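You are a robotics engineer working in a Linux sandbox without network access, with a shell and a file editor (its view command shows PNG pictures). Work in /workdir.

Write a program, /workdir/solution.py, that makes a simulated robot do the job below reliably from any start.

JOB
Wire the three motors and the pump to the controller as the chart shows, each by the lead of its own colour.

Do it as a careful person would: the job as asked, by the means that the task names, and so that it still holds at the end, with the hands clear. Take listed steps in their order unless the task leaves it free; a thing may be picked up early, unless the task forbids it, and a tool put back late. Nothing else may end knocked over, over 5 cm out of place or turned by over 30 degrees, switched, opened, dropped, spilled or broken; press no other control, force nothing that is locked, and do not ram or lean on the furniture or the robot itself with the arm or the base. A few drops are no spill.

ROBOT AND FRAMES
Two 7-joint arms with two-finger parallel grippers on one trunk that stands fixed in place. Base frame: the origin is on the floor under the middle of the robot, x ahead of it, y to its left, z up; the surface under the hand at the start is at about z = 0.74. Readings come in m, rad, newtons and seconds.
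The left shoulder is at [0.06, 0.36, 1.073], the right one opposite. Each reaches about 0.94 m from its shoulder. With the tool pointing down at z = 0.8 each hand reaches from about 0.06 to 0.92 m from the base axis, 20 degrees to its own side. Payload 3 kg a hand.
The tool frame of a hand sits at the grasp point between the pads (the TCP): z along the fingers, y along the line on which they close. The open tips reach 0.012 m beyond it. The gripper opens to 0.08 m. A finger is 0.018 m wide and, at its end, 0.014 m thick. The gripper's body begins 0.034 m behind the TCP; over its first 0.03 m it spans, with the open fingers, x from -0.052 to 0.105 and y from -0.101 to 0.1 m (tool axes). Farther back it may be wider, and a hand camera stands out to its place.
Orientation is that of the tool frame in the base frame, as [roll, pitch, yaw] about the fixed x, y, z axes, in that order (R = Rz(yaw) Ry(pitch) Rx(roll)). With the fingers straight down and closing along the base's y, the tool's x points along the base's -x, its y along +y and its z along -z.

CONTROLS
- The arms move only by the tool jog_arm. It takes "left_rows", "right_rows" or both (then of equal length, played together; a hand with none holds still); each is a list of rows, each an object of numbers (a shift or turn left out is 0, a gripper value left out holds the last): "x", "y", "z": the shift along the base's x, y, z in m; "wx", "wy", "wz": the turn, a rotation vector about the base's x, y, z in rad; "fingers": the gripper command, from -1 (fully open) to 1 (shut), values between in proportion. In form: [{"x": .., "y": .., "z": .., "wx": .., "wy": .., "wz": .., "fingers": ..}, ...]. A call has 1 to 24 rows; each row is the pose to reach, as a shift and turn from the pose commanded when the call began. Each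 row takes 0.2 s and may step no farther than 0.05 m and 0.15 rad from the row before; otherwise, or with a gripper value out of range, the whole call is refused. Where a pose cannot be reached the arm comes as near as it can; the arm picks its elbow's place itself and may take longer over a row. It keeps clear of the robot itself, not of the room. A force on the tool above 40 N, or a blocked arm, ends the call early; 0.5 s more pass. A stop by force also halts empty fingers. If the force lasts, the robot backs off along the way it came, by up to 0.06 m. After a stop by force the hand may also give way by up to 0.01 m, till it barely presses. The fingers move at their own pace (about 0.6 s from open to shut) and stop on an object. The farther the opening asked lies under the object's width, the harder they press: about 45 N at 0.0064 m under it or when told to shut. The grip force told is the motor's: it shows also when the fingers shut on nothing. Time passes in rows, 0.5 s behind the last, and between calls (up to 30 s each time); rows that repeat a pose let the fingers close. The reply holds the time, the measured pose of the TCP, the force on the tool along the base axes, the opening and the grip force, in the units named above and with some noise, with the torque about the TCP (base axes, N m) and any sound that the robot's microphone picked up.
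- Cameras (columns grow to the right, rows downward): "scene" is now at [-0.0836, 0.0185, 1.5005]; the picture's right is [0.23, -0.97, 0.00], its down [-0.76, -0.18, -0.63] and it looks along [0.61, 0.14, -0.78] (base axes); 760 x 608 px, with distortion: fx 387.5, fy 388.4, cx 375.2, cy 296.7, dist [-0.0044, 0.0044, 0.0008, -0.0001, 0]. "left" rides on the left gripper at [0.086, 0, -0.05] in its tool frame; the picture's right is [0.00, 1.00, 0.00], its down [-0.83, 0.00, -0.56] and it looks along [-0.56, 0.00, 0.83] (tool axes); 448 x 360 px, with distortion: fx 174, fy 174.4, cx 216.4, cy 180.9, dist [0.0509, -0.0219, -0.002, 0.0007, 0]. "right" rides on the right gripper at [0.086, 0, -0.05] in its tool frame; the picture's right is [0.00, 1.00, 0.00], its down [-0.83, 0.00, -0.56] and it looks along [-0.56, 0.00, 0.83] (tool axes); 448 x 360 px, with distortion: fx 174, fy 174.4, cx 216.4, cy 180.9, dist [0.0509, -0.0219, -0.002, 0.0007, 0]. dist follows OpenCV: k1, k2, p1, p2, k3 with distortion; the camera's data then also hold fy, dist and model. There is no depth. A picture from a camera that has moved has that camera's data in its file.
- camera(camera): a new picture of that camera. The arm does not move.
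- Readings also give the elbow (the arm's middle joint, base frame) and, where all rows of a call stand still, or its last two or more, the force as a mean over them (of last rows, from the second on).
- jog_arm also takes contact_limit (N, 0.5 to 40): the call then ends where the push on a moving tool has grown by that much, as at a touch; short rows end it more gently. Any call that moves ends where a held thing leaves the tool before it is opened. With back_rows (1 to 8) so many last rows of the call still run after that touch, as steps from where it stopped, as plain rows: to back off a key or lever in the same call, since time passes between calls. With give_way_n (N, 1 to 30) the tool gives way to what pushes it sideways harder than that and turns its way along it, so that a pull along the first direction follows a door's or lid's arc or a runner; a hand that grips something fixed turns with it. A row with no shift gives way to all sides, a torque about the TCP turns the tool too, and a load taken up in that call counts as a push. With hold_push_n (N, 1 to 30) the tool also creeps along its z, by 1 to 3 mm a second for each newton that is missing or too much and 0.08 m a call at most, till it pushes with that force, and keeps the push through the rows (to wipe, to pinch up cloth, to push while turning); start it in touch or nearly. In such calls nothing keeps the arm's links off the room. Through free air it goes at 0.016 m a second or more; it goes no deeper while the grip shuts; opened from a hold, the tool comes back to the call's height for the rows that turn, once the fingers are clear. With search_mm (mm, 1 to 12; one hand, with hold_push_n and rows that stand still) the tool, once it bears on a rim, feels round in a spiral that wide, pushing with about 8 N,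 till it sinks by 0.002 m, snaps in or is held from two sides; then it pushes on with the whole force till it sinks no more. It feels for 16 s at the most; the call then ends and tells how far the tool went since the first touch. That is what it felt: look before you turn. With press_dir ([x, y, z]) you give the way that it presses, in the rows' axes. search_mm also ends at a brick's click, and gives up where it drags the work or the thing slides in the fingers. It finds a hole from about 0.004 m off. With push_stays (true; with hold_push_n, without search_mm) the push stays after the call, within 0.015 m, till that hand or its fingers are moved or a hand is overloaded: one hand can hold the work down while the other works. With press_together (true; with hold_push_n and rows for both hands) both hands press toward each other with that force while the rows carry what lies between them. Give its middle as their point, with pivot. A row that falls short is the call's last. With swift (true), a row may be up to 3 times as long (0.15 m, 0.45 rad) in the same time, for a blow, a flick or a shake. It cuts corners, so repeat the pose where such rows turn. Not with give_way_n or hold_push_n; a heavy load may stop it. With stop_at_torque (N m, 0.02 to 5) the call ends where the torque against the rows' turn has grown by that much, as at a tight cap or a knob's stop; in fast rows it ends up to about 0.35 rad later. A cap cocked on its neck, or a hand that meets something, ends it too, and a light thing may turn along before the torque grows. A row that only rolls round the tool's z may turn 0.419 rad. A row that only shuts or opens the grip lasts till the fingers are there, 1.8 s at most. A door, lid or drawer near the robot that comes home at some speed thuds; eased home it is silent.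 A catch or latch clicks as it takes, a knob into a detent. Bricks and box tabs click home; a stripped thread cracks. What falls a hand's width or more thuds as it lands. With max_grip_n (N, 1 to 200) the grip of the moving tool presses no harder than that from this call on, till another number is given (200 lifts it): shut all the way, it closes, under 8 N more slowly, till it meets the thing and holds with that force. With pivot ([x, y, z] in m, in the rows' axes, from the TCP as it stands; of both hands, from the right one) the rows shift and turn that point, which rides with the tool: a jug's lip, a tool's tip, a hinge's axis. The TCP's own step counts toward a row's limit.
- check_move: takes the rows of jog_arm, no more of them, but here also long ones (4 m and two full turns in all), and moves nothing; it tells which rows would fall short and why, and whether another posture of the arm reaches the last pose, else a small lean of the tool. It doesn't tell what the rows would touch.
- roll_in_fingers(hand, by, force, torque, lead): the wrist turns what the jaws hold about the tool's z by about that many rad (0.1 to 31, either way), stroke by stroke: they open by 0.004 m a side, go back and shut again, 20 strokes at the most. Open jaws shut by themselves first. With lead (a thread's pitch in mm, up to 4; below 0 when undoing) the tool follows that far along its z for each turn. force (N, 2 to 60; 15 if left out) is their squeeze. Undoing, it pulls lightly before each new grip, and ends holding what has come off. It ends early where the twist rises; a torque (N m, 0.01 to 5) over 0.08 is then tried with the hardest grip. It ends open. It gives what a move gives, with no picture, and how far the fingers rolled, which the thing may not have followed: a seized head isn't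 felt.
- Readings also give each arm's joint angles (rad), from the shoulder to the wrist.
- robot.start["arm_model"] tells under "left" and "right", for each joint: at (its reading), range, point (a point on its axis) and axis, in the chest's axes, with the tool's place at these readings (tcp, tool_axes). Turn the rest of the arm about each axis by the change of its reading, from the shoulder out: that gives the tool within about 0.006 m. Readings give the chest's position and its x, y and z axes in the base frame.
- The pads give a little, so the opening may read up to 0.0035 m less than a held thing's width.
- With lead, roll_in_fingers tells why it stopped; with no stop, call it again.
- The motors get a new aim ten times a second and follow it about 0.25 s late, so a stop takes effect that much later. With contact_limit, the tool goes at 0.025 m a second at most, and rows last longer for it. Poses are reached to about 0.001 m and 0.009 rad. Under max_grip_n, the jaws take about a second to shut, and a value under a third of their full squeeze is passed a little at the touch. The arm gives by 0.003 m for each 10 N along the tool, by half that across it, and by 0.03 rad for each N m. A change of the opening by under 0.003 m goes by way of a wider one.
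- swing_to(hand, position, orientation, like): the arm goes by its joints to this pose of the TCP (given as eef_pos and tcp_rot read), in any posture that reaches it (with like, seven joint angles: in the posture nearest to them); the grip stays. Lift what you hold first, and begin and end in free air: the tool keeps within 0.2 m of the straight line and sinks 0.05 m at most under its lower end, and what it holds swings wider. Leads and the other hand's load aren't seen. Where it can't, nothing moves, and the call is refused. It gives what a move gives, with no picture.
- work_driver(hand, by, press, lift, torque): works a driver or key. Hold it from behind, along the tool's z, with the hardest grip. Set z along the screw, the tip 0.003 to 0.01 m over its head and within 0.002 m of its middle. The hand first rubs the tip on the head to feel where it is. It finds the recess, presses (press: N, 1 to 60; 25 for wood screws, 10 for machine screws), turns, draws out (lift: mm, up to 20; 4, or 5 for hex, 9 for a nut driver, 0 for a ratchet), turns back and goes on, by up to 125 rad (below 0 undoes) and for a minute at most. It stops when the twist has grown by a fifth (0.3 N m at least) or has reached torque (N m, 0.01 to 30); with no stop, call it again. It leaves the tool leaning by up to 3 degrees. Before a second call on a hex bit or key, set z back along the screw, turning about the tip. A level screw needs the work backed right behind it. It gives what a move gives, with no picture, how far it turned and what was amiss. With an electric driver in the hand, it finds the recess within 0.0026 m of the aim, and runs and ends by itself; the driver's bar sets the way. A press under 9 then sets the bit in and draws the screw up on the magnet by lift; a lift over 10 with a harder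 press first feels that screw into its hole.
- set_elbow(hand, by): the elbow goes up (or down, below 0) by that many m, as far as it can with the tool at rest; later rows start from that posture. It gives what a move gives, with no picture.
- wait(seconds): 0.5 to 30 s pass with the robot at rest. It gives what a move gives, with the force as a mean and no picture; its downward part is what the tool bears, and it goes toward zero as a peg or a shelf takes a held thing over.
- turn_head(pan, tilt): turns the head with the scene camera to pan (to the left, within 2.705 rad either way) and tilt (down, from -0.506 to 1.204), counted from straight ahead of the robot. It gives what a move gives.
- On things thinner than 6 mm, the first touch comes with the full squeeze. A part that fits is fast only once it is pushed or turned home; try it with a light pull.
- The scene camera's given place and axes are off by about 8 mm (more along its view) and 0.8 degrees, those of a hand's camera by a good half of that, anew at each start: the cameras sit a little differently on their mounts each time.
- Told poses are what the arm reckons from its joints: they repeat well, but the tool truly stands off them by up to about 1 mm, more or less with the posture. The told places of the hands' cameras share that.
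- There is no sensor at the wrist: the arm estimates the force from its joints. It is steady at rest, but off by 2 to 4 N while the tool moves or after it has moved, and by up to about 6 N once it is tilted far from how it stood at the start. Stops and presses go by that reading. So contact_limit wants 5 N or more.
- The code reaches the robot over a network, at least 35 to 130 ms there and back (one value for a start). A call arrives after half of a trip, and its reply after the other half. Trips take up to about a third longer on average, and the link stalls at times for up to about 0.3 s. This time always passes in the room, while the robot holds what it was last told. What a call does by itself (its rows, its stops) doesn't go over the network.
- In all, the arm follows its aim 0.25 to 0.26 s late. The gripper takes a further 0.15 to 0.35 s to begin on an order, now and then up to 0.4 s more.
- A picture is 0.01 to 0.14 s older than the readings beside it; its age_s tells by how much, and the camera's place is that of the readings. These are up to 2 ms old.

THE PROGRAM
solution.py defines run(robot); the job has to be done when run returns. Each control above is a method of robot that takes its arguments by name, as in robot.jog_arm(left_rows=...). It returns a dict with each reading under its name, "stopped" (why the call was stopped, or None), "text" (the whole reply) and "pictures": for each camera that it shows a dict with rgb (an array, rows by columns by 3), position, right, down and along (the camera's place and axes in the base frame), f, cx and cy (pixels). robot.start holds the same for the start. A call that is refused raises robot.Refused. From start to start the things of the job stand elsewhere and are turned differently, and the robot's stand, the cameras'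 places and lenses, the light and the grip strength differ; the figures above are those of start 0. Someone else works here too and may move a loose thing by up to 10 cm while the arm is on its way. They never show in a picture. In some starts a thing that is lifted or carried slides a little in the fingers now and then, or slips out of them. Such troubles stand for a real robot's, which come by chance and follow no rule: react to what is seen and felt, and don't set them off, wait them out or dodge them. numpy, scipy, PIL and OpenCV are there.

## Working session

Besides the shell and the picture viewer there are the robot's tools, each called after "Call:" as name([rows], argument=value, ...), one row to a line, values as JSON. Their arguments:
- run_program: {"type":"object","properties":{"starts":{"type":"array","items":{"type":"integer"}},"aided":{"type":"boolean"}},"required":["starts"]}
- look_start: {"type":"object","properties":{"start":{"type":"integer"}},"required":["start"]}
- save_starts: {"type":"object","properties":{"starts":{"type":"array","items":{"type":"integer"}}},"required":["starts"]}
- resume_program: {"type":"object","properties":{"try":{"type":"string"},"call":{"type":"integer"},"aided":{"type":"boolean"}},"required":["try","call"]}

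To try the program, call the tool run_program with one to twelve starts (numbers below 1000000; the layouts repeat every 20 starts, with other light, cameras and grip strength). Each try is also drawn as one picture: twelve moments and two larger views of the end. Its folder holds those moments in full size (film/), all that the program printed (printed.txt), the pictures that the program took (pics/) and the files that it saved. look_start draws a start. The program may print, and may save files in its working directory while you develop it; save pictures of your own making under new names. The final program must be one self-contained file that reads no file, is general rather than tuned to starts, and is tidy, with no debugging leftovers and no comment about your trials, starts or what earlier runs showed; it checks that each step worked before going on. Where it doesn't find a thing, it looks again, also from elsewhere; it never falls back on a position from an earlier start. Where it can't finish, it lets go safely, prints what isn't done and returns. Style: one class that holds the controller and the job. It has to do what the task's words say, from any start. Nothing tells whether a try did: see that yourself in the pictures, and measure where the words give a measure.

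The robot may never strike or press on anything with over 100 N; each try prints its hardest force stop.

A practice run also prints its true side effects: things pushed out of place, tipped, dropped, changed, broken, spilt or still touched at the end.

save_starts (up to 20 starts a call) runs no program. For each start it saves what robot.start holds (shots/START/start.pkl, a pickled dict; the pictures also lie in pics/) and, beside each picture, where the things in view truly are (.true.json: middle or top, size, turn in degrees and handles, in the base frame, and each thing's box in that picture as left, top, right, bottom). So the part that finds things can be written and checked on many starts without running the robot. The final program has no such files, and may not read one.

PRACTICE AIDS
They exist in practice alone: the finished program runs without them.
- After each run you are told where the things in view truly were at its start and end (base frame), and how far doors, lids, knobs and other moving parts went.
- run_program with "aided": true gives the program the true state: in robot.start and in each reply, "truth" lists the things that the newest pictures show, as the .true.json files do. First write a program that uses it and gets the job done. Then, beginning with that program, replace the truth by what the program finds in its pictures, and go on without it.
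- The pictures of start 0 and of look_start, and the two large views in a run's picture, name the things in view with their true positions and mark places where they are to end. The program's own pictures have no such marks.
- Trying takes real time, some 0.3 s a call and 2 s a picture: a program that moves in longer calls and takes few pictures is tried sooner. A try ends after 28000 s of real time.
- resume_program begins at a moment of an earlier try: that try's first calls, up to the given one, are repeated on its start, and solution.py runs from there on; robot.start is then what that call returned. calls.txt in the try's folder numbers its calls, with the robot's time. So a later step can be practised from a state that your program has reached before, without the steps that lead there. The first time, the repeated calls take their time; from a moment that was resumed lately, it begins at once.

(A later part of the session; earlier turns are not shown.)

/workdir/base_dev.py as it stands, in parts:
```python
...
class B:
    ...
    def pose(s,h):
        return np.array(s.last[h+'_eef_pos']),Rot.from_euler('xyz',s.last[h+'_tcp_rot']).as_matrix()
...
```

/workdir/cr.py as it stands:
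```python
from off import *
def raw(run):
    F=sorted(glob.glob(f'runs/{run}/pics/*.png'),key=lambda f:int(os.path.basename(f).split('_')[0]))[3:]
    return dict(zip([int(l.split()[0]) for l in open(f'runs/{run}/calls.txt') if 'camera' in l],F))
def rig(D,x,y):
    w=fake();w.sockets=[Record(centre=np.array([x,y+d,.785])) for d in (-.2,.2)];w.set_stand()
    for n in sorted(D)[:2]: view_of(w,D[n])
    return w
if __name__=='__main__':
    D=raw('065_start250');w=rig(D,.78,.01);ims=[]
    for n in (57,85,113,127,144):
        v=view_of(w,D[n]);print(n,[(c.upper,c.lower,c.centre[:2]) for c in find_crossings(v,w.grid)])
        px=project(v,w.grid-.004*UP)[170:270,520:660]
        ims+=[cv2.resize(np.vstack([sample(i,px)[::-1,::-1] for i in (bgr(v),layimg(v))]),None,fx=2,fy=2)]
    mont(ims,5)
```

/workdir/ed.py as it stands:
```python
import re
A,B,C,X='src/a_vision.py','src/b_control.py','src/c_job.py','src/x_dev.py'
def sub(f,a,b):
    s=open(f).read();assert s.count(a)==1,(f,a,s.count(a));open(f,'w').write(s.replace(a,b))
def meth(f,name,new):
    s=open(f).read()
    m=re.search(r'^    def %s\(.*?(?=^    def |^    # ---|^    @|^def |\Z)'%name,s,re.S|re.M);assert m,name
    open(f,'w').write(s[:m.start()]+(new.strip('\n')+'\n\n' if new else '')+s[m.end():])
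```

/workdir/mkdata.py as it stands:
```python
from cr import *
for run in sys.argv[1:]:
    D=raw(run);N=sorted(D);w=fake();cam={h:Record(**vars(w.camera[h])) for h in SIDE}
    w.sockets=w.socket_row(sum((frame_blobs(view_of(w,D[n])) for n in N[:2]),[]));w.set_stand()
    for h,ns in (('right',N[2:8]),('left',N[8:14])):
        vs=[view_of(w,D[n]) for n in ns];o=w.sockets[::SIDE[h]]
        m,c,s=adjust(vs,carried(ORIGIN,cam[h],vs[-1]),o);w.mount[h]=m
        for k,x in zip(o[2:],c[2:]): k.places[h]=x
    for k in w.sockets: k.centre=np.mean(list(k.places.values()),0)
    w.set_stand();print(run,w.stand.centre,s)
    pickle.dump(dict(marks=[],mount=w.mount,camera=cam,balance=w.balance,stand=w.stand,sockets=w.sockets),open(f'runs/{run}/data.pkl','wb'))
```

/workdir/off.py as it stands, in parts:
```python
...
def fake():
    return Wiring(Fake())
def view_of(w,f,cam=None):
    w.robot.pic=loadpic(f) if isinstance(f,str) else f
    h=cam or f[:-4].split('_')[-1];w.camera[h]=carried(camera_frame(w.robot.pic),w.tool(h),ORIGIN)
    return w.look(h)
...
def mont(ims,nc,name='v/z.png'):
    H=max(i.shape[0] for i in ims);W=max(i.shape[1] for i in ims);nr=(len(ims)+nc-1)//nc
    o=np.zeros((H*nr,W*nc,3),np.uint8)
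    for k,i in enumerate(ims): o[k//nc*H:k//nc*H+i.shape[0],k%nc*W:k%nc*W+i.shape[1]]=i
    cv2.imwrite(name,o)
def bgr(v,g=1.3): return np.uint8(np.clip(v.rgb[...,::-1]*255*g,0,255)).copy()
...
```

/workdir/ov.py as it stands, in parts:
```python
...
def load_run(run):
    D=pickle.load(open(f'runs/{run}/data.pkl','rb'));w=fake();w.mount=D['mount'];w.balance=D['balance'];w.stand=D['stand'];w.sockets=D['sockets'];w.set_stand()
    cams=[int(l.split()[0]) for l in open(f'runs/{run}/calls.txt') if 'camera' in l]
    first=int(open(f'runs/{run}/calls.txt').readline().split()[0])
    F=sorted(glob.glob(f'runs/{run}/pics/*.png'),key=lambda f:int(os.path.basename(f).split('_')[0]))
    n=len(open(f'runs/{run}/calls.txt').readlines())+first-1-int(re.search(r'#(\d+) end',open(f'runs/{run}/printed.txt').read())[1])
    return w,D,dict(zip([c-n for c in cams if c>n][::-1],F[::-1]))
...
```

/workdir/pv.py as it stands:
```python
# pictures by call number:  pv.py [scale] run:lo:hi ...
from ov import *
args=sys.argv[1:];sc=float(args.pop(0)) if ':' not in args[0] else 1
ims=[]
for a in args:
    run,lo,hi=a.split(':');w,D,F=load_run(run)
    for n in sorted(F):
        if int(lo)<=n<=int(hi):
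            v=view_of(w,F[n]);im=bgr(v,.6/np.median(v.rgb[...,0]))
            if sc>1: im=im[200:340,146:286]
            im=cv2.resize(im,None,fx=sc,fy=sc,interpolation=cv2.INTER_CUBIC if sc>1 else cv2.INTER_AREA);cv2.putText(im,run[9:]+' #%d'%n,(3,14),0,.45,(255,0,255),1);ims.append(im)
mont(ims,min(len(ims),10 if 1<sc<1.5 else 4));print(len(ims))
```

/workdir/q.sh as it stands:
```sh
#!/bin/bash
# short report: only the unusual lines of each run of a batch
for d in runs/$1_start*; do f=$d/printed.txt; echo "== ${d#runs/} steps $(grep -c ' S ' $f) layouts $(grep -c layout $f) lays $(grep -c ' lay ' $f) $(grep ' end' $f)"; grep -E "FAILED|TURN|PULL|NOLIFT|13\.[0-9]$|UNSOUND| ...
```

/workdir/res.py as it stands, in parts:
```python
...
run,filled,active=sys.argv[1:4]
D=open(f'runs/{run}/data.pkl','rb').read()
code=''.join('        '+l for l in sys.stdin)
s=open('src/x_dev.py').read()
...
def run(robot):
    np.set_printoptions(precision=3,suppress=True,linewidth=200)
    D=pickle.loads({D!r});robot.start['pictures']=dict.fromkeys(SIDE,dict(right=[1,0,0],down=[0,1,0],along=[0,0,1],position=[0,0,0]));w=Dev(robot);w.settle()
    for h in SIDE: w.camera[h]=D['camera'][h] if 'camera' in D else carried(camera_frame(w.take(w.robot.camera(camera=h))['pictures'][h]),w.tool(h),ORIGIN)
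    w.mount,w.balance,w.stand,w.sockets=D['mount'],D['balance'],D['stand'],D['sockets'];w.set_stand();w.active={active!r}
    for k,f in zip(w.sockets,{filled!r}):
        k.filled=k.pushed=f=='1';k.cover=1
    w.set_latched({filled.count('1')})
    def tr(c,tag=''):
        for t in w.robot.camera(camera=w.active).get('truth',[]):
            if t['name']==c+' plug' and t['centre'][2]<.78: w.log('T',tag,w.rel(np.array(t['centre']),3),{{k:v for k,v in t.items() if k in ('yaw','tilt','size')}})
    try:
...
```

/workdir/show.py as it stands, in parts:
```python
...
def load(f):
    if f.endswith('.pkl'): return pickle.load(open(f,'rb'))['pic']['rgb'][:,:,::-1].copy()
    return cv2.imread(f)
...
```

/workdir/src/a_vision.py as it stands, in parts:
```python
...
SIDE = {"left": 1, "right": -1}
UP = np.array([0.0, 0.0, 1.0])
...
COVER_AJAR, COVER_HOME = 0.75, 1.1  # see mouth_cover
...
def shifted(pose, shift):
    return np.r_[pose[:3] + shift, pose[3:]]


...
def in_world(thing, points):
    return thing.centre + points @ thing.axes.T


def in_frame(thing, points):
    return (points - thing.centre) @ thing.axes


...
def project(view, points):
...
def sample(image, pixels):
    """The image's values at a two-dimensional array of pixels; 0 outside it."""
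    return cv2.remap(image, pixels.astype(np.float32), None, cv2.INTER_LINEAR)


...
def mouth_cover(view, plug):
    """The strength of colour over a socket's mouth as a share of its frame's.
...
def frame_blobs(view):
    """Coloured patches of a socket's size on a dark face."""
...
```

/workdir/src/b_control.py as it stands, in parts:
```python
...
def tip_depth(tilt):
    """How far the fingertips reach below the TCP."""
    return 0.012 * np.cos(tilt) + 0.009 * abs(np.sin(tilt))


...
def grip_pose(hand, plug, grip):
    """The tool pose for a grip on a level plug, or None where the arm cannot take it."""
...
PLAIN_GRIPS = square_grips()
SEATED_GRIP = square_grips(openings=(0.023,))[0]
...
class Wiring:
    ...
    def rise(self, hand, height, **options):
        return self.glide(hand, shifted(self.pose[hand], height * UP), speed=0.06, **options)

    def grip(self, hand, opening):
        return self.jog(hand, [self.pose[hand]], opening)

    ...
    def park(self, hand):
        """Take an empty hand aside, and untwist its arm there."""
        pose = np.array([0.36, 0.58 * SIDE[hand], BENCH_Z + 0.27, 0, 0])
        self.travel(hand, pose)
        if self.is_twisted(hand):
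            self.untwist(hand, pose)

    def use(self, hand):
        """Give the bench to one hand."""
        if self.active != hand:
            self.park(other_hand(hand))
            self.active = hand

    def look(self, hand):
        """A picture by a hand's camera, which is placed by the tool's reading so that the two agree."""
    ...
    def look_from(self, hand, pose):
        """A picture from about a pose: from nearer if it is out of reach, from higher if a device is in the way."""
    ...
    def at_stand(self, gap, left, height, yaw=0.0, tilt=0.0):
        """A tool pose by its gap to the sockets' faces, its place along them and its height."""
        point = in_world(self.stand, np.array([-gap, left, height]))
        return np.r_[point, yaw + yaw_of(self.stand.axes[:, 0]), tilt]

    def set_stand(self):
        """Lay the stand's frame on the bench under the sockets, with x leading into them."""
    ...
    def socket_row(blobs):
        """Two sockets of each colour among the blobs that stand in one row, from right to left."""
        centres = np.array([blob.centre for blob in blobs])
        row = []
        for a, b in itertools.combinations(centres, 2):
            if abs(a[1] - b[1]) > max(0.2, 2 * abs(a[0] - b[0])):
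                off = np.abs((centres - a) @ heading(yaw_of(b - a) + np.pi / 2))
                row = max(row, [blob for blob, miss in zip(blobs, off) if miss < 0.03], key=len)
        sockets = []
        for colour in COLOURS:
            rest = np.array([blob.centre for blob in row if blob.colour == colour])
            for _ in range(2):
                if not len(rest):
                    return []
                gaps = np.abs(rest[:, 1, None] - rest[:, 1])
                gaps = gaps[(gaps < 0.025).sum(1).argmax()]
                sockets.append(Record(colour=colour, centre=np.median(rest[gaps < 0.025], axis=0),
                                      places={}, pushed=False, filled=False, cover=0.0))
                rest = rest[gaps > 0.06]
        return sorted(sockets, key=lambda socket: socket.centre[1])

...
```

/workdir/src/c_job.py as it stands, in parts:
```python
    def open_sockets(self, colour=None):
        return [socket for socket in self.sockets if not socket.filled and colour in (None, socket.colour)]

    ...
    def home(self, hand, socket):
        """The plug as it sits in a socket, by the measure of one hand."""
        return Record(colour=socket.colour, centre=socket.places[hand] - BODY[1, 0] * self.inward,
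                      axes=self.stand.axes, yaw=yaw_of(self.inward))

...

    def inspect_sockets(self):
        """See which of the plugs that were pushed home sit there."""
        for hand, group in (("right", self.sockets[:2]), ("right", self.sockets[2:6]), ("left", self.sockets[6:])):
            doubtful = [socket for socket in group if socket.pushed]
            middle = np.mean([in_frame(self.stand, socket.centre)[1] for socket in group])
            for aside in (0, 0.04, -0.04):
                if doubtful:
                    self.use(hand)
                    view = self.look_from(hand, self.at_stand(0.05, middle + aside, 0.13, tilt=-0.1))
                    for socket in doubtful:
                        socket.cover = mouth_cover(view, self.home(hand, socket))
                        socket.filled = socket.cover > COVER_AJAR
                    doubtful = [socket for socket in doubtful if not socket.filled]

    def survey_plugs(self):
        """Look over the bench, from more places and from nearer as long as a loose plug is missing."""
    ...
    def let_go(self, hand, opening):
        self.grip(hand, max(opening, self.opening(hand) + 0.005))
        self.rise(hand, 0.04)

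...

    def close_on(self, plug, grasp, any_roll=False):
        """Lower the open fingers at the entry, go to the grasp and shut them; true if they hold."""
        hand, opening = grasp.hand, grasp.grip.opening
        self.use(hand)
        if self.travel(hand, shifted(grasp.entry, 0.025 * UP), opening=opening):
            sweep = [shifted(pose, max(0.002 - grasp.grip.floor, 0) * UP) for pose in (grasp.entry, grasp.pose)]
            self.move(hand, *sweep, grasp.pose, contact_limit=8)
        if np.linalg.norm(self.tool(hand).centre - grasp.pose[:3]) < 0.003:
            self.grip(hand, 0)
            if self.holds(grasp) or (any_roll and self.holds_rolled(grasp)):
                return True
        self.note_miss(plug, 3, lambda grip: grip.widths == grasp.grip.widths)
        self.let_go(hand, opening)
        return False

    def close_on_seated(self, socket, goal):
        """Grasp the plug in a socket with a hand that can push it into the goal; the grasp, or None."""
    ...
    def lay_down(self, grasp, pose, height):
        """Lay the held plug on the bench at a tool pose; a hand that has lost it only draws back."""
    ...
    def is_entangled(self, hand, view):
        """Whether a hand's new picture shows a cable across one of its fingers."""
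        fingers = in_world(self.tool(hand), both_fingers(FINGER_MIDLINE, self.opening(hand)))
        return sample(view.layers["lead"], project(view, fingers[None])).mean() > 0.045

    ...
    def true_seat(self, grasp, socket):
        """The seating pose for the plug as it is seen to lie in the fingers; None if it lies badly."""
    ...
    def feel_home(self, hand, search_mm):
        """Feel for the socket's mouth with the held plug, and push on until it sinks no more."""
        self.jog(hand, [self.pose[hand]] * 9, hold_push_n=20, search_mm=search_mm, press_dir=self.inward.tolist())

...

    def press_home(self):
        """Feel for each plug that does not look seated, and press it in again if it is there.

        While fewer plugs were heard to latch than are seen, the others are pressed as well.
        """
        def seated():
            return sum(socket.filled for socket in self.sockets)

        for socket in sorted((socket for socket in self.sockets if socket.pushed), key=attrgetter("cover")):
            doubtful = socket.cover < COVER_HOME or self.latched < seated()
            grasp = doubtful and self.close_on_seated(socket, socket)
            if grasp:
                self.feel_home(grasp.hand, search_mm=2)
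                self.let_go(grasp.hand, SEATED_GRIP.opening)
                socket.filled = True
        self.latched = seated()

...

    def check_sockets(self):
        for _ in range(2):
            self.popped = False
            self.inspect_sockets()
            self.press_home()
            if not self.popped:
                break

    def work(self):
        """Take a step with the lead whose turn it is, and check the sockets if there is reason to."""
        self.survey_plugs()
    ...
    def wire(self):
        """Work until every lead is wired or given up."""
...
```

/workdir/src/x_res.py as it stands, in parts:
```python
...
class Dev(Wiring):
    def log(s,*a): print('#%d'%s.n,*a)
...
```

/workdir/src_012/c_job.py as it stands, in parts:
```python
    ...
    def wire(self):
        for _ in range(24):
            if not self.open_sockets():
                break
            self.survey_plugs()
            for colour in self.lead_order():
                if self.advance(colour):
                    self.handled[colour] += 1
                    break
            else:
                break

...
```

```bash
cd /workdir && python3 - <<'E'
from ov import *
w,D,F=load_run('066_start268');ims=[]
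for n in sorted(F):
    v=view_of(w,F[n]);ims.append(cv2.resize(bgr(v)[10:130,105:335],None,fx=2,fy=2,interpolation=cv2.INTER_CUBIC))
mont(ims,3)
E
```

```text
(no output)
```

View /workdir/v/z.png

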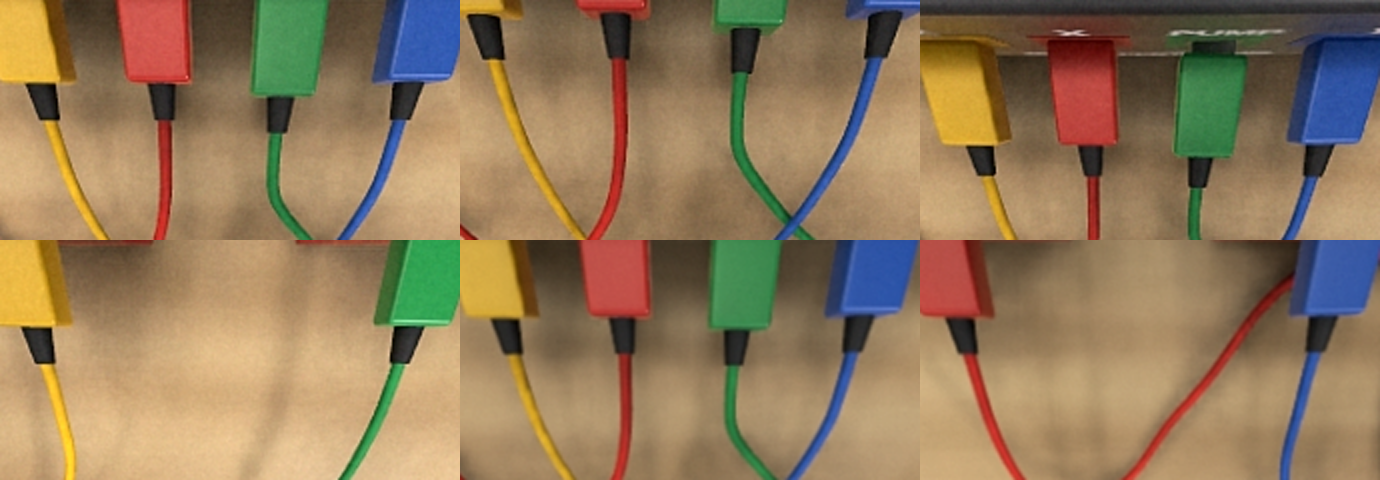

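```bash
cd /workdir && python3 - <<'E'
from ed import *
meth(C,'inspect_sockets','''    def socket_groups(self):
        """The sockets that one picture shows, with the hand to take it and their place along the stand."""
        for hand, group in (("right", self.sockets[:2]), ("right", self.sockets[2:6]), ("left", self.sockets[6:])):
            yield group, hand, np.mean([in_frame(self.stand, socket.centre)[1] for socket in group])

    def inspect_sockets(self):
        """See which of the plugs that were pushed home sit there."""
        for group, hand, middle in self.socket_groups():
            doubtful = [socket for socket in group if socket.pushed]
            for aside in (0, 0.04, -0.04):
                if doubtful:
                    self.use(hand)
                    view = self.look_from(hand, self.at_stand(0.05, middle + aside, 0.13, tilt=-0.1))
                    for socket in doubtful:
                        socket.cover = mouth_cover(view, self.home(hand, socket))
                        socket.filled = socket.cover > COVER_AJAR
                    doubtful = [socket for socket in doubtful if not socket.filled]

    def proud_plugs(self):
        """The sockets whose plugs, seen from straight above, stand out beyond their neighbours."""
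        proud = []
        for group, hand, middle in self.socket_groups():
            self.use(hand)
            view = self.look_from(hand, self.at_stand(0.095, middle, 0.13, yaw=-np.pi * SIDE[hand]))
            plugs = [fit_plug(view, self.home(hand, socket), [0.004, 0.002, 0.0005, 0.01, 0.03, 0.05])
                     for socket in group]
            depths = [plug.centre @ self.inward for plug in plugs]
            proud += [socket for socket, depth in zip(group, depths) if depth < max(depths) - 0.0015]
        return proud
''')
meth(C,'press_home','''    def press_home(self, proud):
        """Feel for each plug that stands proud or does not look seated, and press it in again if it is there.

        While fewer plugs were heard to latch than are seen, the others are pressed as well.
        """
        def seated():
            return sum(socket.filled for socket in self.sockets)

        for socket in sorted((socket for socket in self.sockets if socket.pushed), key=attrgetter("cover")):
            doubtful = socket.cover < COVER_HOME or self.latched < seated() or any(socket is other for other in proud)
            grasp = doubtful and self.close_on_seated(socket, socket)
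            if grasp:
                self.feel_home(grasp.hand, search_mm=2)
                self.let_go(grasp.hand, SEATED_GRIP.opening)
                socket.filled = True
        self.latched = seated()
''')
meth(C,'check_sockets','''    def check_sockets(self):
        """Look at the sockets and press in what needs it; do so again if that may not have settled it."""
        for _ in range(3):
            self.popped = False
            self.inspect_sockets()
            proud = [] if self.open_sockets() else self.proud_plugs()
            self.press_home(proud)
            if not (self.popped or proud):
                break
''')
sub(X,"    def close_on(s","""    def proud_plugs(s):
        global fit_plug
        f=fit_plug;o=[]
        def g(*a):
            p=f(*a);o.append('%s%.1f/%.1f'%(p.colour[0],in_frame(s.stand,p.centre)[0]*1e3+12,p.fit));return p
        fit_plug=g
        try: r=super().proud_plugs()
        finally: fit_plug=f
        s.log('G',*o,'PROUD '+''.join(k.colour[0] for k in r) if r else '');return r
    def close_on(s""")
E
sed -i 's/FAILED|TURN/FAILED|PROUD|TURN/' q.sh
python3 res.py 065_start268 11111111 left <<'E'
w.check_sockets()
E
```

```text
(no output)
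```

Call:
resume_program(try="065_start268", call=387)

```text
start 268: the program crashed; ended at 767 s after 34 calls; force stops 0; side effects: ts green lead a is still touched; picture: runs/067_start268/film.png
truly, at the start (base frame, m): red lead middle [0.493, 0.288, 0.743]; red plug middle [0.406, 0.175, 0.747], turned 151.0 degrees; red plug middle [0.445, 0.153, 0.747], turned 151.0 degrees; blue lead middle [0.528, -0.069, 0.742]; blue plug middle [0.557, 0.071, 0.747], turned -20.0 degrees; blue plug middle [0.598, 0.055, 0.747], turned -21.0 degrees; yellow lead middle [0.562, 0.362, 0.743]; yellow plug middle [0.557, 0.22, 0.747], turned -177.0 degrees; yellow plug middle [0.6, 0.223, 0.747], turned -173.0 degrees; green lead middle [0.436, -0.159, 0.742]; green plug middle [0.432, -0.016, 0.747], turned -7.0 degrees; green plug middle [0.476, -0.021, 0.747], turned -7.0 degrees
truly, at the end (base frame, m): red lead middle [0.57, 0.266, 0.758]; red plug middle [0.618, 0.4, 0.785], turned -90.0 degrees; blue lead middle [0.491, 0.177, 0.757]; blue plug middle [0.618, 0.29, 0.785], turned -90.0 degrees; yellow lead middle [0.492, 0.051, 0.755]; yellow plug middle [0.618, -0.07, 0.785], turned -90.0 degrees; yellow plug middle [0.618, 0.164, 0.785], turned -90.0 degrees; green lead middle [0.498, -0.049, 0.758]; green plug middle [0.618, -0.18, 0.785], turned -91.0 degrees; wiring chart middle [0.938, 0.227, 0.873], turned -109.0 degrees
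#13 I g1.16 y1.22 b1.41 g1.69 r1.42 y1.56 b1.34 r1.29 latched 8
#30 G g1.4/0.6 y1.4/0.6 b1.3/0.5 g-1.6/0.5 r1.7/0.6 y1.6/0.4 b1.6/0.4 r0.8/0.6 PROUD g
#34 end

Traceback (most recent call last):
  File "solution.py", line 1659, in run
    w.check_sockets()
    ~~~~~~~~~~~~~~~^^
  File "solution.py", line 1518, in check_sockets
    self.press_home(proud)
    ~~~~~~~~~~~~~~~^^^^^^^
  File "solution.py", line 1320, in press_home
    grasp = doubtful and self.close_on_seated(socket, socket)
                         ~~~~~~~~~~~~~~~~~~~~^^^^^^^^^^^^^^^^
  File "solution.py", line 1087, in close_on_seated
    if pose is not None and seat is not None and self.close_on(socket, grasp):
                                                 ~~~~~~~~~~~~~^^^^^^^^^^^^^^^
  File "solution.py", line 1597, in close_on
    s.log(' grasp %s %s t%.0f%s ti%.2f%s%s c%.1f%s'%(s.current[0],g.hand[0].upper(),np.degrees(k.turn),' s%.2f'%k.skew if k.skew else '',k.tilt,' fl%.0f'%(k.floor*1e3) if k.floor>.003 else '',' op%.0f'%(k.opening*1e3) if k.opening!=.034 else '',getattr(g,'cost',0),' e%.0f'%((g.entry-g.pose)[:3]@heading(g.pose[3])*1e3) if g.entry is not g.pose else ''),s.rel(g.pose),'%.1f'%(s.opening(g.hand)*1e3) if ok else 'FAILED %.1f'%s.shut);return ok
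                                                     ~~~~~~~~~^^^
TypeError: 'NoneType' object is not subscriptable
```

```bash
cd /workdir && python3 - <<'E'
from ed import *
meth(C,'proud_plugs','''    def gauge_plugs(self):
        """See from straight above which of the seated plugs stand proud of their neighbours."""
        freedom = [0.004, 0.002, 0.0005, 0.01, 0.03, 0.05]
        for group, hand, middle in self.socket_groups()[::-1]:
            self.use(hand)
            view = self.look_from(hand, self.at_stand(0.095, middle, 0.13, yaw=-np.pi * SIDE[hand]))
            depths = [fit_plug(view, self.home(hand, socket), freedom).centre @ self.inward for socket in group]
            for socket, depth in zip(group, depths):
                socket.proud = depth < max(depths) - 0.0015
''')
meth(C,'socket_groups','''    def socket_groups(self):
        """The sockets that one picture shows, each group with the hand to take it and its place along the stand."""
        groups = ((self.sockets[:2], "right"), (self.sockets[2:6], "right"), (self.sockets[6:], "left"))
        return [(group, hand, np.mean([in_frame(self.stand, socket.centre)[1] for socket in group]))
                for group, hand in groups]
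''')
sub(C,"def press_home(self, proud):","def press_home(self):")
sub(C,"socket.cover < COVER_HOME or self.latched < seated() or any(socket is other for other in proud)","socket.proud or socket.cover < COVER_HOME or self.latched < seated()")
sub(C,"socket.filled = socket.cover > COVER_AJAR","socket.filled, socket.proud = socket.cover > COVER_AJAR, False")
sub(C,'''            proud = [] if self.open_sockets() else self.proud_plugs()
            self.press_home(proud)
            if not (self.popped or proud):
''','''            if not self.open_sockets():
                self.gauge_plugs()
            self.press_home()
            if not (self.popped or any(socket.proud for socket in self.sockets)):
''')
sub(B,"filled=False, cover=0.0)","filled=False, proud=False, cover=0.0)")
sub(X,"def proud_plugs(s)","def gauge_plugs(s)");sub(X,"r=super().proud_plugs()","super().gauge_plugs();r=[k for k in s.sockets if k.proud]");sub(X,"s.current[0],g.hand","p.colour[0],g.hand")
E
python3 res.py 065_start268 11111111 left <<'E'
w.check_sockets();w.park(w.active)
E
```

```text
(no output)
```

Call:
resume_program(try="065_start268", call=387)

```text
start 268: the program ran to its end; ended at 886 s after 91 calls; force stops 0; side effects: none; picture: runs/068_start268/film.png
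truly, at the start (base frame, m): red lead middle [0.493, 0.288, 0.743]; red plug middle [0.406, 0.175, 0.747], turned 151.0 degrees; red plug middle [0.445, 0.153, 0.747], turned 151.0 degrees; blue lead middle [0.528, -0.069, 0.742]; blue plug middle [0.557, 0.071, 0.747], turned -20.0 degrees; blue plug middle [0.598, 0.055, 0.747], turned -21.0 degrees; yellow lead middle [0.562, 0.362, 0.743]; yellow plug middle [0.557, 0.22, 0.747], turned -177.0 degrees; yellow plug middle [0.6, 0.223, 0.747], turned -173.0 degrees; green lead middle [0.436, -0.159, 0.742]; green plug middle [0.432, -0.016, 0.747], turned -7.0 degrees; green plug middle [0.476, -0.021, 0.747], turned -7.0 degrees
truly, at the end (base frame, m): red lead middle [0.569, 0.266, 0.758]; red plug middle [0.618, 0.128, 0.785], turned 89.0 degrees; red plug middle [0.618, 0.4, 0.785], turned -90.0 degrees; blue lead middle [0.491, 0.176, 0.757]; blue plug middle [0.618, 0.29, 0.785], turned -90.0 degrees; blue plug middle [0.618, 0.056, 0.786], turned -90.0 degrees; yellow lead middle [0.492, 0.051, 0.755]; yellow plug middle [0.618, -0.07, 0.785], turned -90.0 degrees; yellow plug middle [0.618, 0.164, 0.785], turned -89.0 degrees; green lead middle [0.499, -0.048, 0.758]; green plug middle [0.618, 0.093, 0.785], turned -92.0 degrees; green plug middle [0.618, -0.18, 0.785], turned -91.0 degrees
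#17 I g1.24 y1.20 b1.44 g1.63 r1.45 y1.55 b1.37 r1.29 latched 8
#37 G b1.6/0.4 r1.0/0.6 b1.1/0.5 g-1.9/0.5 r1.5/0.5 y1.4/0.4 g1.0/0.5 y1.2/0.6 PROUD g
#41  grasp g R t0 ti0.18 op23 c0.0 (17,-18) 17.5
#60 I g1.18 y1.22 b1.04 g1.44 r1.40 y1.37 b1.30 r1.23 latched 8
#71    ~ None ['SHORT row 6 (row 6: joint 1 at its end (1 is at the shoulder); short by 0.024 m and 0.105 rad)'] (100,-22,134)
#81 G b1.6/0.4 r1.0/0.6 b0.4/0.4 g1.3/0.5 r0.9/0.5 y0.8/0.6 g0.7/0.6 y0.9/0.6 
#85  grasp b R t0 ti0.18 op23 c0.0 (17,-54) 17.5
#86    ~ it sank and bears again, or is held from two sides; the comm  (17,-55,53)
#91 end
```

```bash
cd /workdir && python3 - <<'E'
from ed import *
sub(C,"socket.filled, socket.proud = socket.cover > COVER_AJAR, False","socket.filled = socket.cover > COVER_AJAR")
sub(C,'''            self.press_home()
            if not (self.popped or any(socket.proud for socket in self.sockets)):
''','''            flush = not any(socket.proud for socket in self.sockets)
            self.press_home()
            if flush and not self.popped:
''')
sub(C,'''            grasp = doubtful and self.close_on_seated(socket, socket)
''','''            grasp = doubtful and self.close_on_seated(socket, socket)
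            socket.proud = False
''')
s=open('mkdata.py').read()
s=s.replace("    w.sockets=w.socket_row(sum((frame_blobs(view_of(w,D[n])) for n in N[:2]),[]));w.set_stand()\n","    k=0\n    while not w.sockets: k+=2;w.sockets=w.socket_row(sum((frame_blobs(view_of(w,D[n])) for n in N[:k]),[]))\n    w.set_stand();N=N[k-2:]\n")
open('mkdata.py','w').write(s)
E
python3 mkdata.py 065_start271 065_start250 065_start240
python3 res.py 065_start271 10011001 left <<'E'
k=w.sockets[6];g=Record(hand='left',grip=PLAIN_GRIPS[0],pose=shifted(w.pose['left'],-.055*UP))
g.grip=min(PLAIN_GRIPS,key=lambda x:abs(x.tilt-g.pose[4]));g.seat=grip_pose('left',w.home('left',k),g.grip);w.log(w.pose['left'])
w.log('seat',w.true_seat(g,k))
g.pose[2]=w.stand.centre[2]+.002+tip_depth(g.pose[4])
w.lay_down(g,g.pose,.05)
w.log('ent',w.is_entangled('left',w.look('left')))
w.grip('left',.08);w.rise('left',.04)
w.log('ent',w.is_entangled('left',w.look('left')))
w.rise('left',.05)
w.log('ent',w.is_entangled('left',w.look('left')))
w.survey_plugs();w.log('ent',w.is_entangled('left',w.look('left')))
E
```

```text
065_start271 [0.5799 0.1109 0.7404] [0, 2, 4, 4, 6, 6, 5, 2]
065_start250 [0.7781 0.0096 0.7396] [0, 2, 4, 4, 6, 6, 5, 2]
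065_start240 [0.6794 0.1109 0.74  ] [0, 2, 4, 4, 6, 6, 5, 2]
```

Call:
resume_program(try="065_start271", call=212)

```text
start 271: the program ran to its end; ended at 385 s after 21 calls; force stops 0; side effects: none; picture: runs/069_start271/film.png
truly, at the start (base frame, m): red lead middle [0.368, 0.267, 0.742]; red plug middle [0.36, 0.124, 0.747], turned -174.0 degrees; red plug middle [0.404, 0.129, 0.747], turned -174.0 degrees; blue lead middle [0.419, -0.137, 0.742]; blue plug middle [0.457, 0.001, 0.747], turned -24.0 degrees; blue plug middle [0.497, -0.017, 0.747], turned -24.0 degrees; yellow lead middle [0.432, 0.352, 0.742]; yellow plug middle [0.474, 0.215, 0.747], turned -154.0 degrees; yellow plug middle [0.513, 0.234, 0.747], turned -154.0 degrees; green lead middle [0.471, -0.07, 0.747]; green plug middle [0.451, 0.069, 0.747], turned -4.0 degrees; green plug middle [0.495, 0.065, 0.747], turned -4.0 degrees
truly, at the end (base frame, m): red lead middle [0.446, 0.266, 0.76]; red plug middle [0.568, 0.129, 0.785], turned -92.0 degrees; red plug middle [0.568, 0.4, 0.785], turned -90.0 degrees; blue lead middle [0.411, -0.133, 0.742]; blue plug middle [0.459, 0.0, 0.747], turned -38.0 degrees; blue plug middle [0.497, -0.017, 0.747], turned -24.0 degrees; yellow lead middle [0.432, 0.352, 0.742]; yellow plug middle [0.474, 0.215, 0.747], turned -154.0 degrees; yellow plug middle [0.513, 0.234, 0.747], turned -154.0 degrees; green lead middle [0.464, -0.048, 0.777]; green plug middle [0.568, -0.18, 0.785], turned -91.0 degrees; green plug middle [0.568, 0.091, 0.785], turned -89.0 degrees; wiring chart middle [0.911, 0.096, 0.873], turned -94.0 degrees
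#1 [ 0.454 -0.004  0.814  0.877  0.18 ]
#2   UNSOUND f0.79 SNAG[2.9 0.5 -4.0 -1] (125,-116,74)
#2 seat None
#2  lay (125,-116)
#9 ent False
#13 ent False
#15 ent False
#20 S b(122,-110)48 b(84,-126)62 y(107,105)-64 y(67,124)-66 
#21 ent False
#21 end
```

```bash
cd /workdir && python3 pv.py .7 069_start271:3:20
```

```text
4
```

View /workdir/v/z.png

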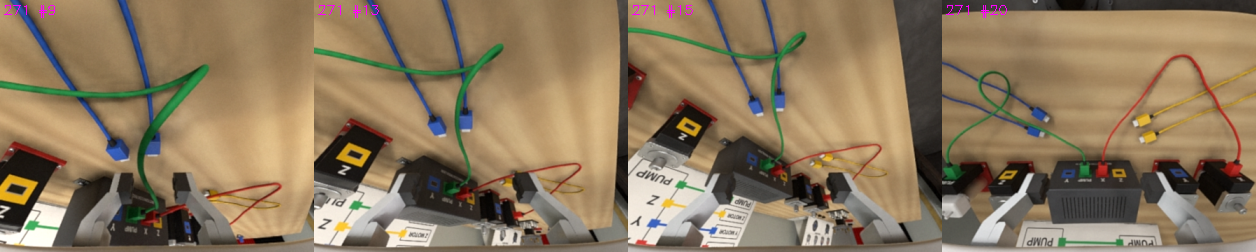

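```bash
cd /workdir && awk 'NF>4' runs/065_start240/calls.txt runs/065_start275/calls.txt | cut -c1-200 | head; python3 res.py 065_start271 10011001 left <<'E'
w.wire();w.park(w.active)
E
cat > sv.py <<'E'
# top-down survey views of a run without log
from cr import *
run=sys.argv[1];D=raw(run);d=pickle.load(open(f'runs/{run}/data.pkl','rb'));w=fake();w.mount=d['mount'];w.balance=d['balance'];w.sockets=d['sockets'];w.set_stand();ims=[];res=.003
G=in_world(w.stand,np.stack(np.meshgrid(np.arange(.07,-.32,-res),np.arange(.42,-.40,-res),[.004],indexing='ij'),-1)[:,:,0])
for n in sorted(D):
    p=in_frame(w.stand,np.array(json.load(open(D[n][:-4]+'.json'))['position']))
    if abs(p[1])<.03 and p[2]>.235 and abs(p[0]+.185)<.02:
        v=view_of(w,D[n]);im=sample(bgr(v,.62/np.median(v.rgb[...,0])),project(v,G));cv2.putText(im,' #'+str(n),(3,122),0,.45,(255,0,255),1);ims.append(im)
mont(ims,5);print(len(ims))
E
python3 sv.py 065_start240
```

```text
27
```

Call:
resume_program(try="065_start271", call=197)

```text
start 271: the program ran to its end; ended at 1814 s after 719 calls; force stops 0; side effects: none; picture: runs/070_start271/film.png
truly, at the start (base frame, m): red lead middle [0.368, 0.267, 0.742]; red plug middle [0.36, 0.124, 0.747], turned -174.0 degrees; red plug middle [0.404, 0.129, 0.747], turned -174.0 degrees; blue lead middle [0.419, -0.137, 0.742]; blue plug middle [0.457, 0.001, 0.747], turned -24.0 degrees; blue plug middle [0.497, -0.017, 0.747], turned -24.0 degrees; yellow lead middle [0.432, 0.352, 0.742]; yellow plug middle [0.474, 0.215, 0.747], turned -154.0 degrees; yellow plug middle [0.513, 0.234, 0.747], turned -154.0 degrees; green lead middle [0.471, -0.07, 0.747]; green plug middle [0.451, 0.069, 0.747], turned -4.0 degrees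; green plug middle [0.495, 0.065, 0.747], turned -4.0 degrees
truly, at the end (base frame, m): red lead middle [0.495, 0.213, 0.768]; red plug middle [0.568, 0.128, 0.785], turned -90.0 degrees; red plug middle [0.568, 0.399, 0.785], turned -87.0 degrees; blue lead middle [0.465, 0.129, 0.771]; blue plug middle [0.568, 0.056, 0.785], turned -90.0 degrees; blue plug middle [0.568, 0.29, 0.786], turned -90.0 degrees; yellow lead middle [0.494, 0.042, 0.779]; yellow plug middle [0.567, -0.071, 0.784], turned -88.0 degrees; yellow plug middle [0.568, 0.165, 0.785], turned -93.0 degrees; green lead middle [0.491, -0.028, 0.773]; green plug middle [0.568, 0.092, 0.785], turned -90.0 degrees; green plug middle [0.567, -0.179, 0.784], turned 87.0 degrees
```

View /workdir/v/z.png

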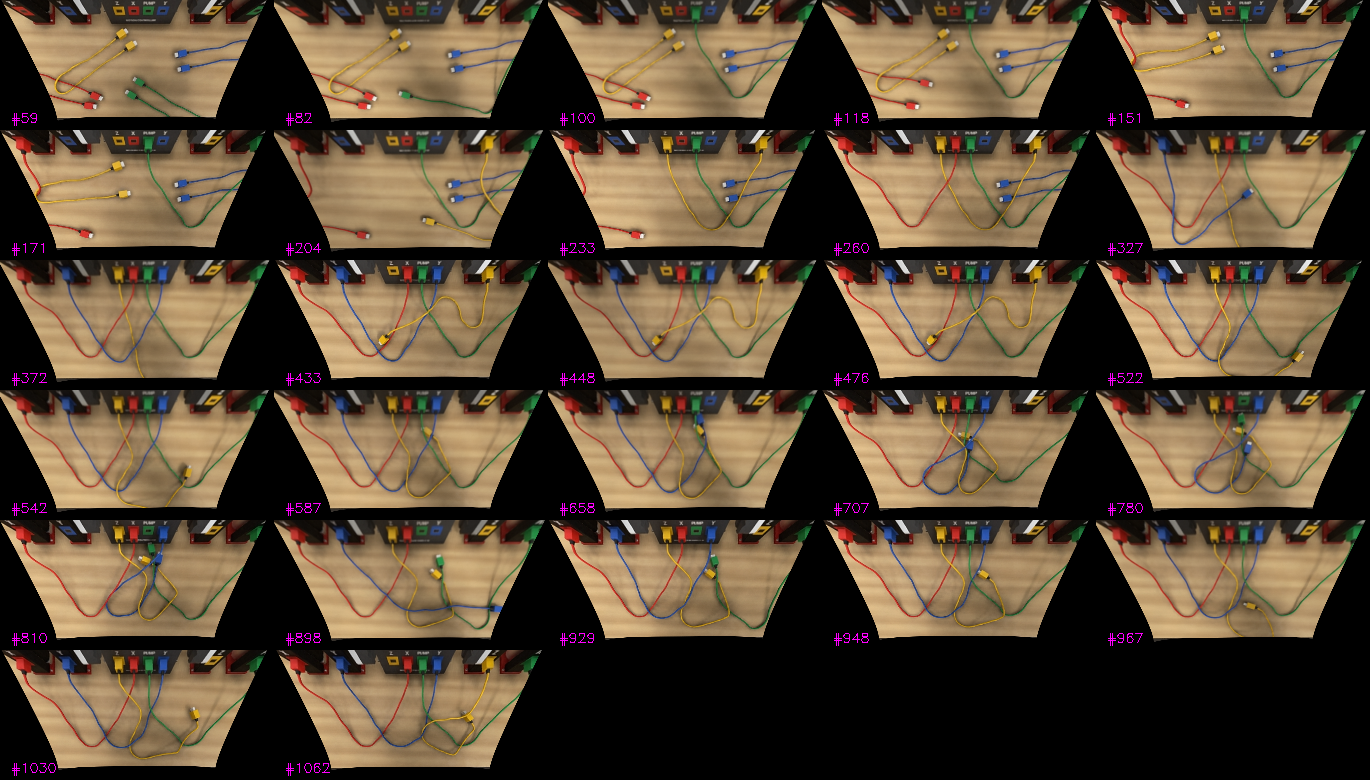

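```bash
cd /workdir && grep -v SWING runs/070_start271/printed.txt | sed 's/  *$//' | cut -c1-125 | head -90; for f in runs/0{32,38,63}_*/printed.txt; do grep -v SWING $f | grep -m1 -B2 "pop" | cut -c1-90 | sed "s|^|${f:5:12} |"; done; cat runs/0{32,38,63}_*/printed.txt | grep -B1 ' layout' | grep grasp | awk '{print $3}' | sort | uniq -c
```

```text
#5 S b(124,-109)64 b(84,-127)62 y(107,105)-64 y(67,124)-64
#21    ~ None ['heard: thud'] (121,-109,27)
#23  grasp b L t90 ti0.00 fl11 op38 c2.0 (123,-110) FAILED 4.6
#31 S b(111,-96)54 b(85,-126)62 y(107,105)-66 y(68,124)-66
#45  AIM no grasp b(110,-98)64
#49 S b(111,-96)56 b(85,-126)60 y(107,105)-64 y(68,124)-64
#56  grasp b L t0 s0.17 ti0.30 fl5 op24 c9.3 e30 (115,-102) 17.1
#60  layout (170,-54)
#71    ~ None ['SHORT row 2 (row 2: joint 1, 3 at its end (1 is at the shoulder); short by 0.013 m and 0.035 rad)'] (75,205,8
#72   push FAILED [-73.2 27.2 22.2] f0.66[1.8 0.2 -1.6 -5] q 2.8 -0.6
#75    ~ None ['SHORT row 2 (row 2: joint 1, 3 at its end (1 is at the shoulder); short by 0.013 m and 0.035 rad)'] (75,206,8
#76   push FAILED [-72.6 28.3 22.5] f0.71[2.1 0.2 -1.7 -6] q 2.8 -0.6
#76  lay (86,199)
#91 S b(110,-138)-48 b(76,200)10 y(107,105)-64 y(68,124)-64
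#102  grasp b L t0 ti0.18 c0.0 (81,198) 17.1
#114   push [-0.3 1.4 -0.1] f0.76[0.7 0.3 0.2 7] q 0.5 -1.4
#123 S b(111,-138)-48 y(107,105)-64 y(67,124)-66
#132  grasp b L t0 ti0.05 fl5 c2.3 (113,-135) 17.1
#142    ~ touch ['heard: pop'] (28,-54,54)
#143   REGRIP 3.2
#148    ~ None ['heard: pop'] (33,-56,58)
#148   push FAILED [-16.8 -0.8 2.4] f0.75[1.2 0.4 -0.1 3] q 0.6 -0.8
#155   push [-0.8 0.7 0.6] f0.79[2.8 0.3 0.4 3] q 0.6 -0.8
#185 I g1.11 . b1.14 g0.30 r1.24 . b1.42 r1.19 latched 5
#191  grasp g L t0 ti0.18 op23 c0.0 (16,-19) FAILED 0.0
#198  grasp g R t0 ti0.18 op23 c0.0 (17,-17) FAILED 0.0
#203 S g(25,-17)38 y(66,122)-64 y(105,103)-64
#203  PULL green
#203  PULL False (110,0)
#203  UNPLUG green
#205    ~ touch  (20,-289,60)
#207  grasp g R t0 ti0.18 op23 c0.0 (18,-288) FAILED -1.0
#209    ~ touch  (18,-288,60)
#211  grasp g R t0 ti0.18 op23 c0.0 (18,-288) FAILED -1.0
#214 S g(25,-17)38 y(66,122)-62 y(105,103)-64
#220  grasp y R t90 ti0.00 fl11 op38 c2.0 (106,103) 22.6
#221  lay (176,67)
#228 S g(24,-17)38 y(175,66)-84 y(66,122)-66
#228  NOLIFT 3
#228  PULL green
#228  PULL False (110,0)
#228  UNPLUG green
#231  grasp g R t0 ti0.18 op23 c0.0 (18,-288) 17.1
#232    ~ None ['heard: pop'] (33,-289,54)
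#233  layout (170,-228)
#247   push [0.5 -2.2 0.2] f0.72[0.6 -0.2 -3.7 -8] q -1.2 1.3
#259 I . . b1.04 g1.32 r1.20 . b1.38 r1.20 latched 5
#264  grasp b L t0 ti0.18 op23 c0.0 (16,-55) 17.1
#274 S g(195,-172)-76 y(176,68)-84 y(67,124)-66
#283  grasp g R t0 s0.17 ti0.18 c0.9 (195,-170) 17.1
#293   push [3.8 -2.8 -1.5] f0.75[2.0 0.2 -1.4 -2] q -0.2 0.1
#298 S y(174,66)-86 y(66,122)-66
#304  grasp y R t180 ti-0.30 c0.8 (177,73) 17.1
#308  NOLIFT 3
#313   push [0.2 -3.0 -1.5] f0.79[-0.0 0.0 -0.7 5] q -0.0 -1.1
#319 S y(11,144)-2
#319  PULL yellow
#324  grasp y R t0 ti0.25 op24 c0.5 (62,148) 2.6
#325    ~ touch  (161,201,34)
#329  PULL True (161,201)
#337 S y(100,286)90
#347  grasp y L t-90 ti0.00 fl11 op38 c2.4 (103,288) 22.6
#347  lay (162,257)
#357 S y(162,259)102
#367  grasp y L t0 ti0.18 c0.0 (161,252) 17.1
#375   push [-0.6 1.9 -1.6] f0.58[1.0 0.4 -1.2 -0] q 2.6 0.8
#396 I g0.92 y1.13 b1.24 g1.34 r1.29 y1.23 b1.09 r1.21 latched 8
#416 G b1.1/0.2 r-1.3/0.6 b-0.6/0.5 g-0.8/0.5 r-1.2/0.5 y-0.8/0.4 g0.1/0.4 y-0.7/0.5 PROUD r
#422  grasp g R t0 ti0.18 op23 c0.0 (18,-288) 17.1
#423    ~ it sank and bears again, or is held from two sides; the comm  (18,-291,55)
#429    ~ touch  (18,179,60)
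#433  grasp b L t0 ti0.18 op23 c0.0 (17,179) FAILED -1.0
#438  grasp r L t0 ti0.18 op23 c0.0 (18,289) 17.1
#463 I g1.06 y1.14 b1.17 g1.31 r1.26 y1.20 b0.35 r1.15 latched 8
#465    ~ touch  (17,179,61)
#469  grasp b L t0 ti0.18 op23 c0.0 (17,179) FAILED -1.0
#473  grasp g R t0 ti0.18 op23 c0.0 (18,-288) 17.1
#494 S b(-5,200)100/1.10
#494  PULL blue
#501    ~ None ['heard: pop'] (53,194,16)
#506  grasp b L t0 s-0.35 ti0.25 op29 c1.2 (54,195) FAILED 0.0
#506  PULL False (54,195)
#506  UNPLUG blue
#509  grasp b L t0 ti0.18 op23 c0.0 (16,-55) 17.1
#510    ~ None ['heard: pop'] (31,-55,53)
#511  layout (190,-94)
#527   push [-1.3 1.0 -0.3] f0.69[-0.7 0.3 -1.3 -1] q 2.5 1.0
#551 I g1.21 y1.38 . g1.32 r1.34 y1.18 b1.43 r1.16 latched 6
#554  grasp r L t0 ti0.18 op23 c0.0 (18,289) 17.1
#562  grasp y L t0 ti0.18 op23 c0.0 (16,53) 17.1
032_start160 #274  UNPLUG red
032_start160 #277  grasp r L t0 ti0.18 op23 c0.0 (18,289) 17.3
032_start160 #278    ~ None ['heard: pop'] (32,289,53)
032_start165 #336  UNPLUG yellow
032_start165 #345  grasp y R t0 ti0.18 op23 c0.0 (17,-180) 17.3
032_start165 #346    ~ None ['heard: pop'] (31,-179,54)
032_start170 #246  UNPLUG red
032_start170 #252  grasp r L t0 ti0.18 op23 c0.0 (18,290) 17.4
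032_start170 #253    ~ None ['heard: pop'] (33,290,53)
032_start171 #160   push [0.1 0.1 0.3] f0.82[-1.1 0.0 0.2 -1] q 2.1 1.3
032_start171 #167 S b(123,-110)64 b(83,-128)62 y(105,104)-64 y(66,123)-62 
032_start171 #179    ~ None ['heard: pop'] (125,-114,17)
038_start174 #280  UNPLUG blue
038_start174 #285  grasp b L t0 ti0.18 op23 c0.0 (17,179) 17.1
038_start174 #286    ~ None ['heard: pop'] (31,179,53)
038_start179 #159  UNPLUG yellow
038_start179 #162  grasp y R t0 ti0.18 op23 c0.0 (16,-179) 17.0
038_start179 #163    ~ None ['heard: pop'] (32,-178,54)
038_start188 #262  UNPLUG yellow
038_start188 #267  grasp y R t0 ti0.18 op23 c0.0 (17,-179) 17.4
038_start188 #268    ~ None ['heard: pop'] (31,-179,54)
038_start190 #245  UNPLUG red
038_start190 #250  grasp r L t0 ti0.18 op23 c0.0 (17,289) 17.4
038_start190 #251    ~ None ['heard: pop'] (32,290,54)
063_start211 #410  UNPLUG green
063_start211 #414  grasp g R t0 ti0.18 op23 c0.0 (17,-18) 17.0
063_start211 #415    ~ None ['heard: pop'] (32,-18,54)
063_start215 #346  UNPLUG blue
063_start215 #350  grasp b L t0 ti0.18 op23 c0.0 (17,180) 17.5
063_start215 #351    ~ None ['heard: pop'] (32,180,53)
     31 b
      4 g
      9 r
     33 y
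```

```bash
cd /workdir && python3 pv.py 1 070_start271:394:402 070_start271:452:463; grep -h -A2 -E " I .*[a-z]0\.[0-6]" runs/0{27,32,38,63}_*/printed.txt | grep -v -E "SWING|^--" | cut -c1-100 | head -40
```

```text
6
#345 I g1.46 y1.19 b1.44 g1.47 r1.25 . b0.00 r1.25 latched 6
#351  grasp y L t0 ti0.18 op23 c0.0 (16,179) FAILED 0.0
#355 S b(71,246)18 y(130,264)78 
#317 I g1.37 y0.08 . g1.37 r1.17 y1.17 b1.27 r1.29 latched 7
#321    ~ touch  (18,-179,61)
#325  grasp b R t0 ti0.18 op23 c0.0 (18,-179) FAILED -1.0
#455 I g1.35 y0.02 b1.33 g1.40 r1.28 y1.24 b1.32 r1.27 latched 7
#460    ~ touch  (17,-179,60)
#462  grasp y R t0 ti0.18 op23 c0.0 (18,-179) FAILED -1.0
#519 I g1.27 y0.00 b1.35 g1.47 r1.23 y1.21 b1.25 r1.28 latched 7
#526    ~ None ['heard: pop'] (18,-179,53)
#529  grasp y R t0 ti0.18 op23 c0.0 (18,-179) FAILED 0.0
#219 I g1.33 y1.16 . g1.46 r0.00 . . r1.30 latched 4
#227  grasp y L t0 ti0.18 op23 c0.0 (18,19) FAILED 0.0
#233 S b(47,-70)68 b(85,-51)70 r(120,228)138 y(179,27)-156 
#299 I g1.32 . . g1.41 r0.00 y1.25 . r1.30 latched 4
#306  grasp y L t0 ti0.18 op23 c0.0 (18,19) FAILED 0.0
#313 S b(46,-70)68 b(84,-52)66 r(116,255)122 y(177,71)-10 
#346 I g1.33 . . g1.37 r0.00 y1.09 . r1.32 latched 4
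#353  grasp y L t0 ti0.18 op23 c0.0 (18,19) FAILED 0.0
#358 S b(47,-70)68 b(84,-52)66 r(117,254)118 y(178,72)-10 
#348 I g1.39 . b1.46 g1.51 r1.16 . b0.00 r1.17 latched 6
#351  grasp y L t0 ti0.18 op23 c0.0 (16,178) 17.1
#352    ~ it sank and bears again, or is held from two sides; the comm  (11,180,54)
#388 I g1.31 . b0.00 g0.30 r1.18 . b1.48 r1.17 latched 5
#392  grasp y L t0 ti0.18 op23 c0.0 (16,-55) 17.1
#393    ~ it sank and bears again, or is held from two sides; the comm  (13,-54,54)
#600 I . y1.09 b0.00 g1.44 r1.25 y1.17 b1.36 r1.19 latched 6
#605  grasp g L t0 ti0.18 op23 c0.0 (16,-55) FAILED 0.0
#607 S b(32,-125)-24 g(158,-199)-78 
#663 I . y1.12 b0.00 g1.51 r1.05 y1.15 b1.46 r1.21 latched 6
#672  grasp g L t0 ti0.18 op23 c0.0 (16,-55) FAILED 0.0
#678 S b(31,-125)-24 g(120,-239)-46 
#769 I g1.30 y1.10 b0.00 . r1.01 y1.16 b1.57 r1.23 latched 6
#778  grasp g L t0 ti0.18 op23 c0.0 (16,-55) FAILED 0.0
#781 S b(31,-125)-24 g(174,-126)62 
#202 I g1.39 . . g1.26 r0.00 . . r1.15 latched 3
#210  grasp y L t0 ti0.18 op23 c0.0 (18,18) FAILED 0.0
#213 S b(46,-71)68 b(84,-53)72 r(92,36)-20 y(167,92)-62 y(187,77)-94 
#291 I g1.39 y1.09 . g1.32 r0.00 . . r1.19 latched 4
```

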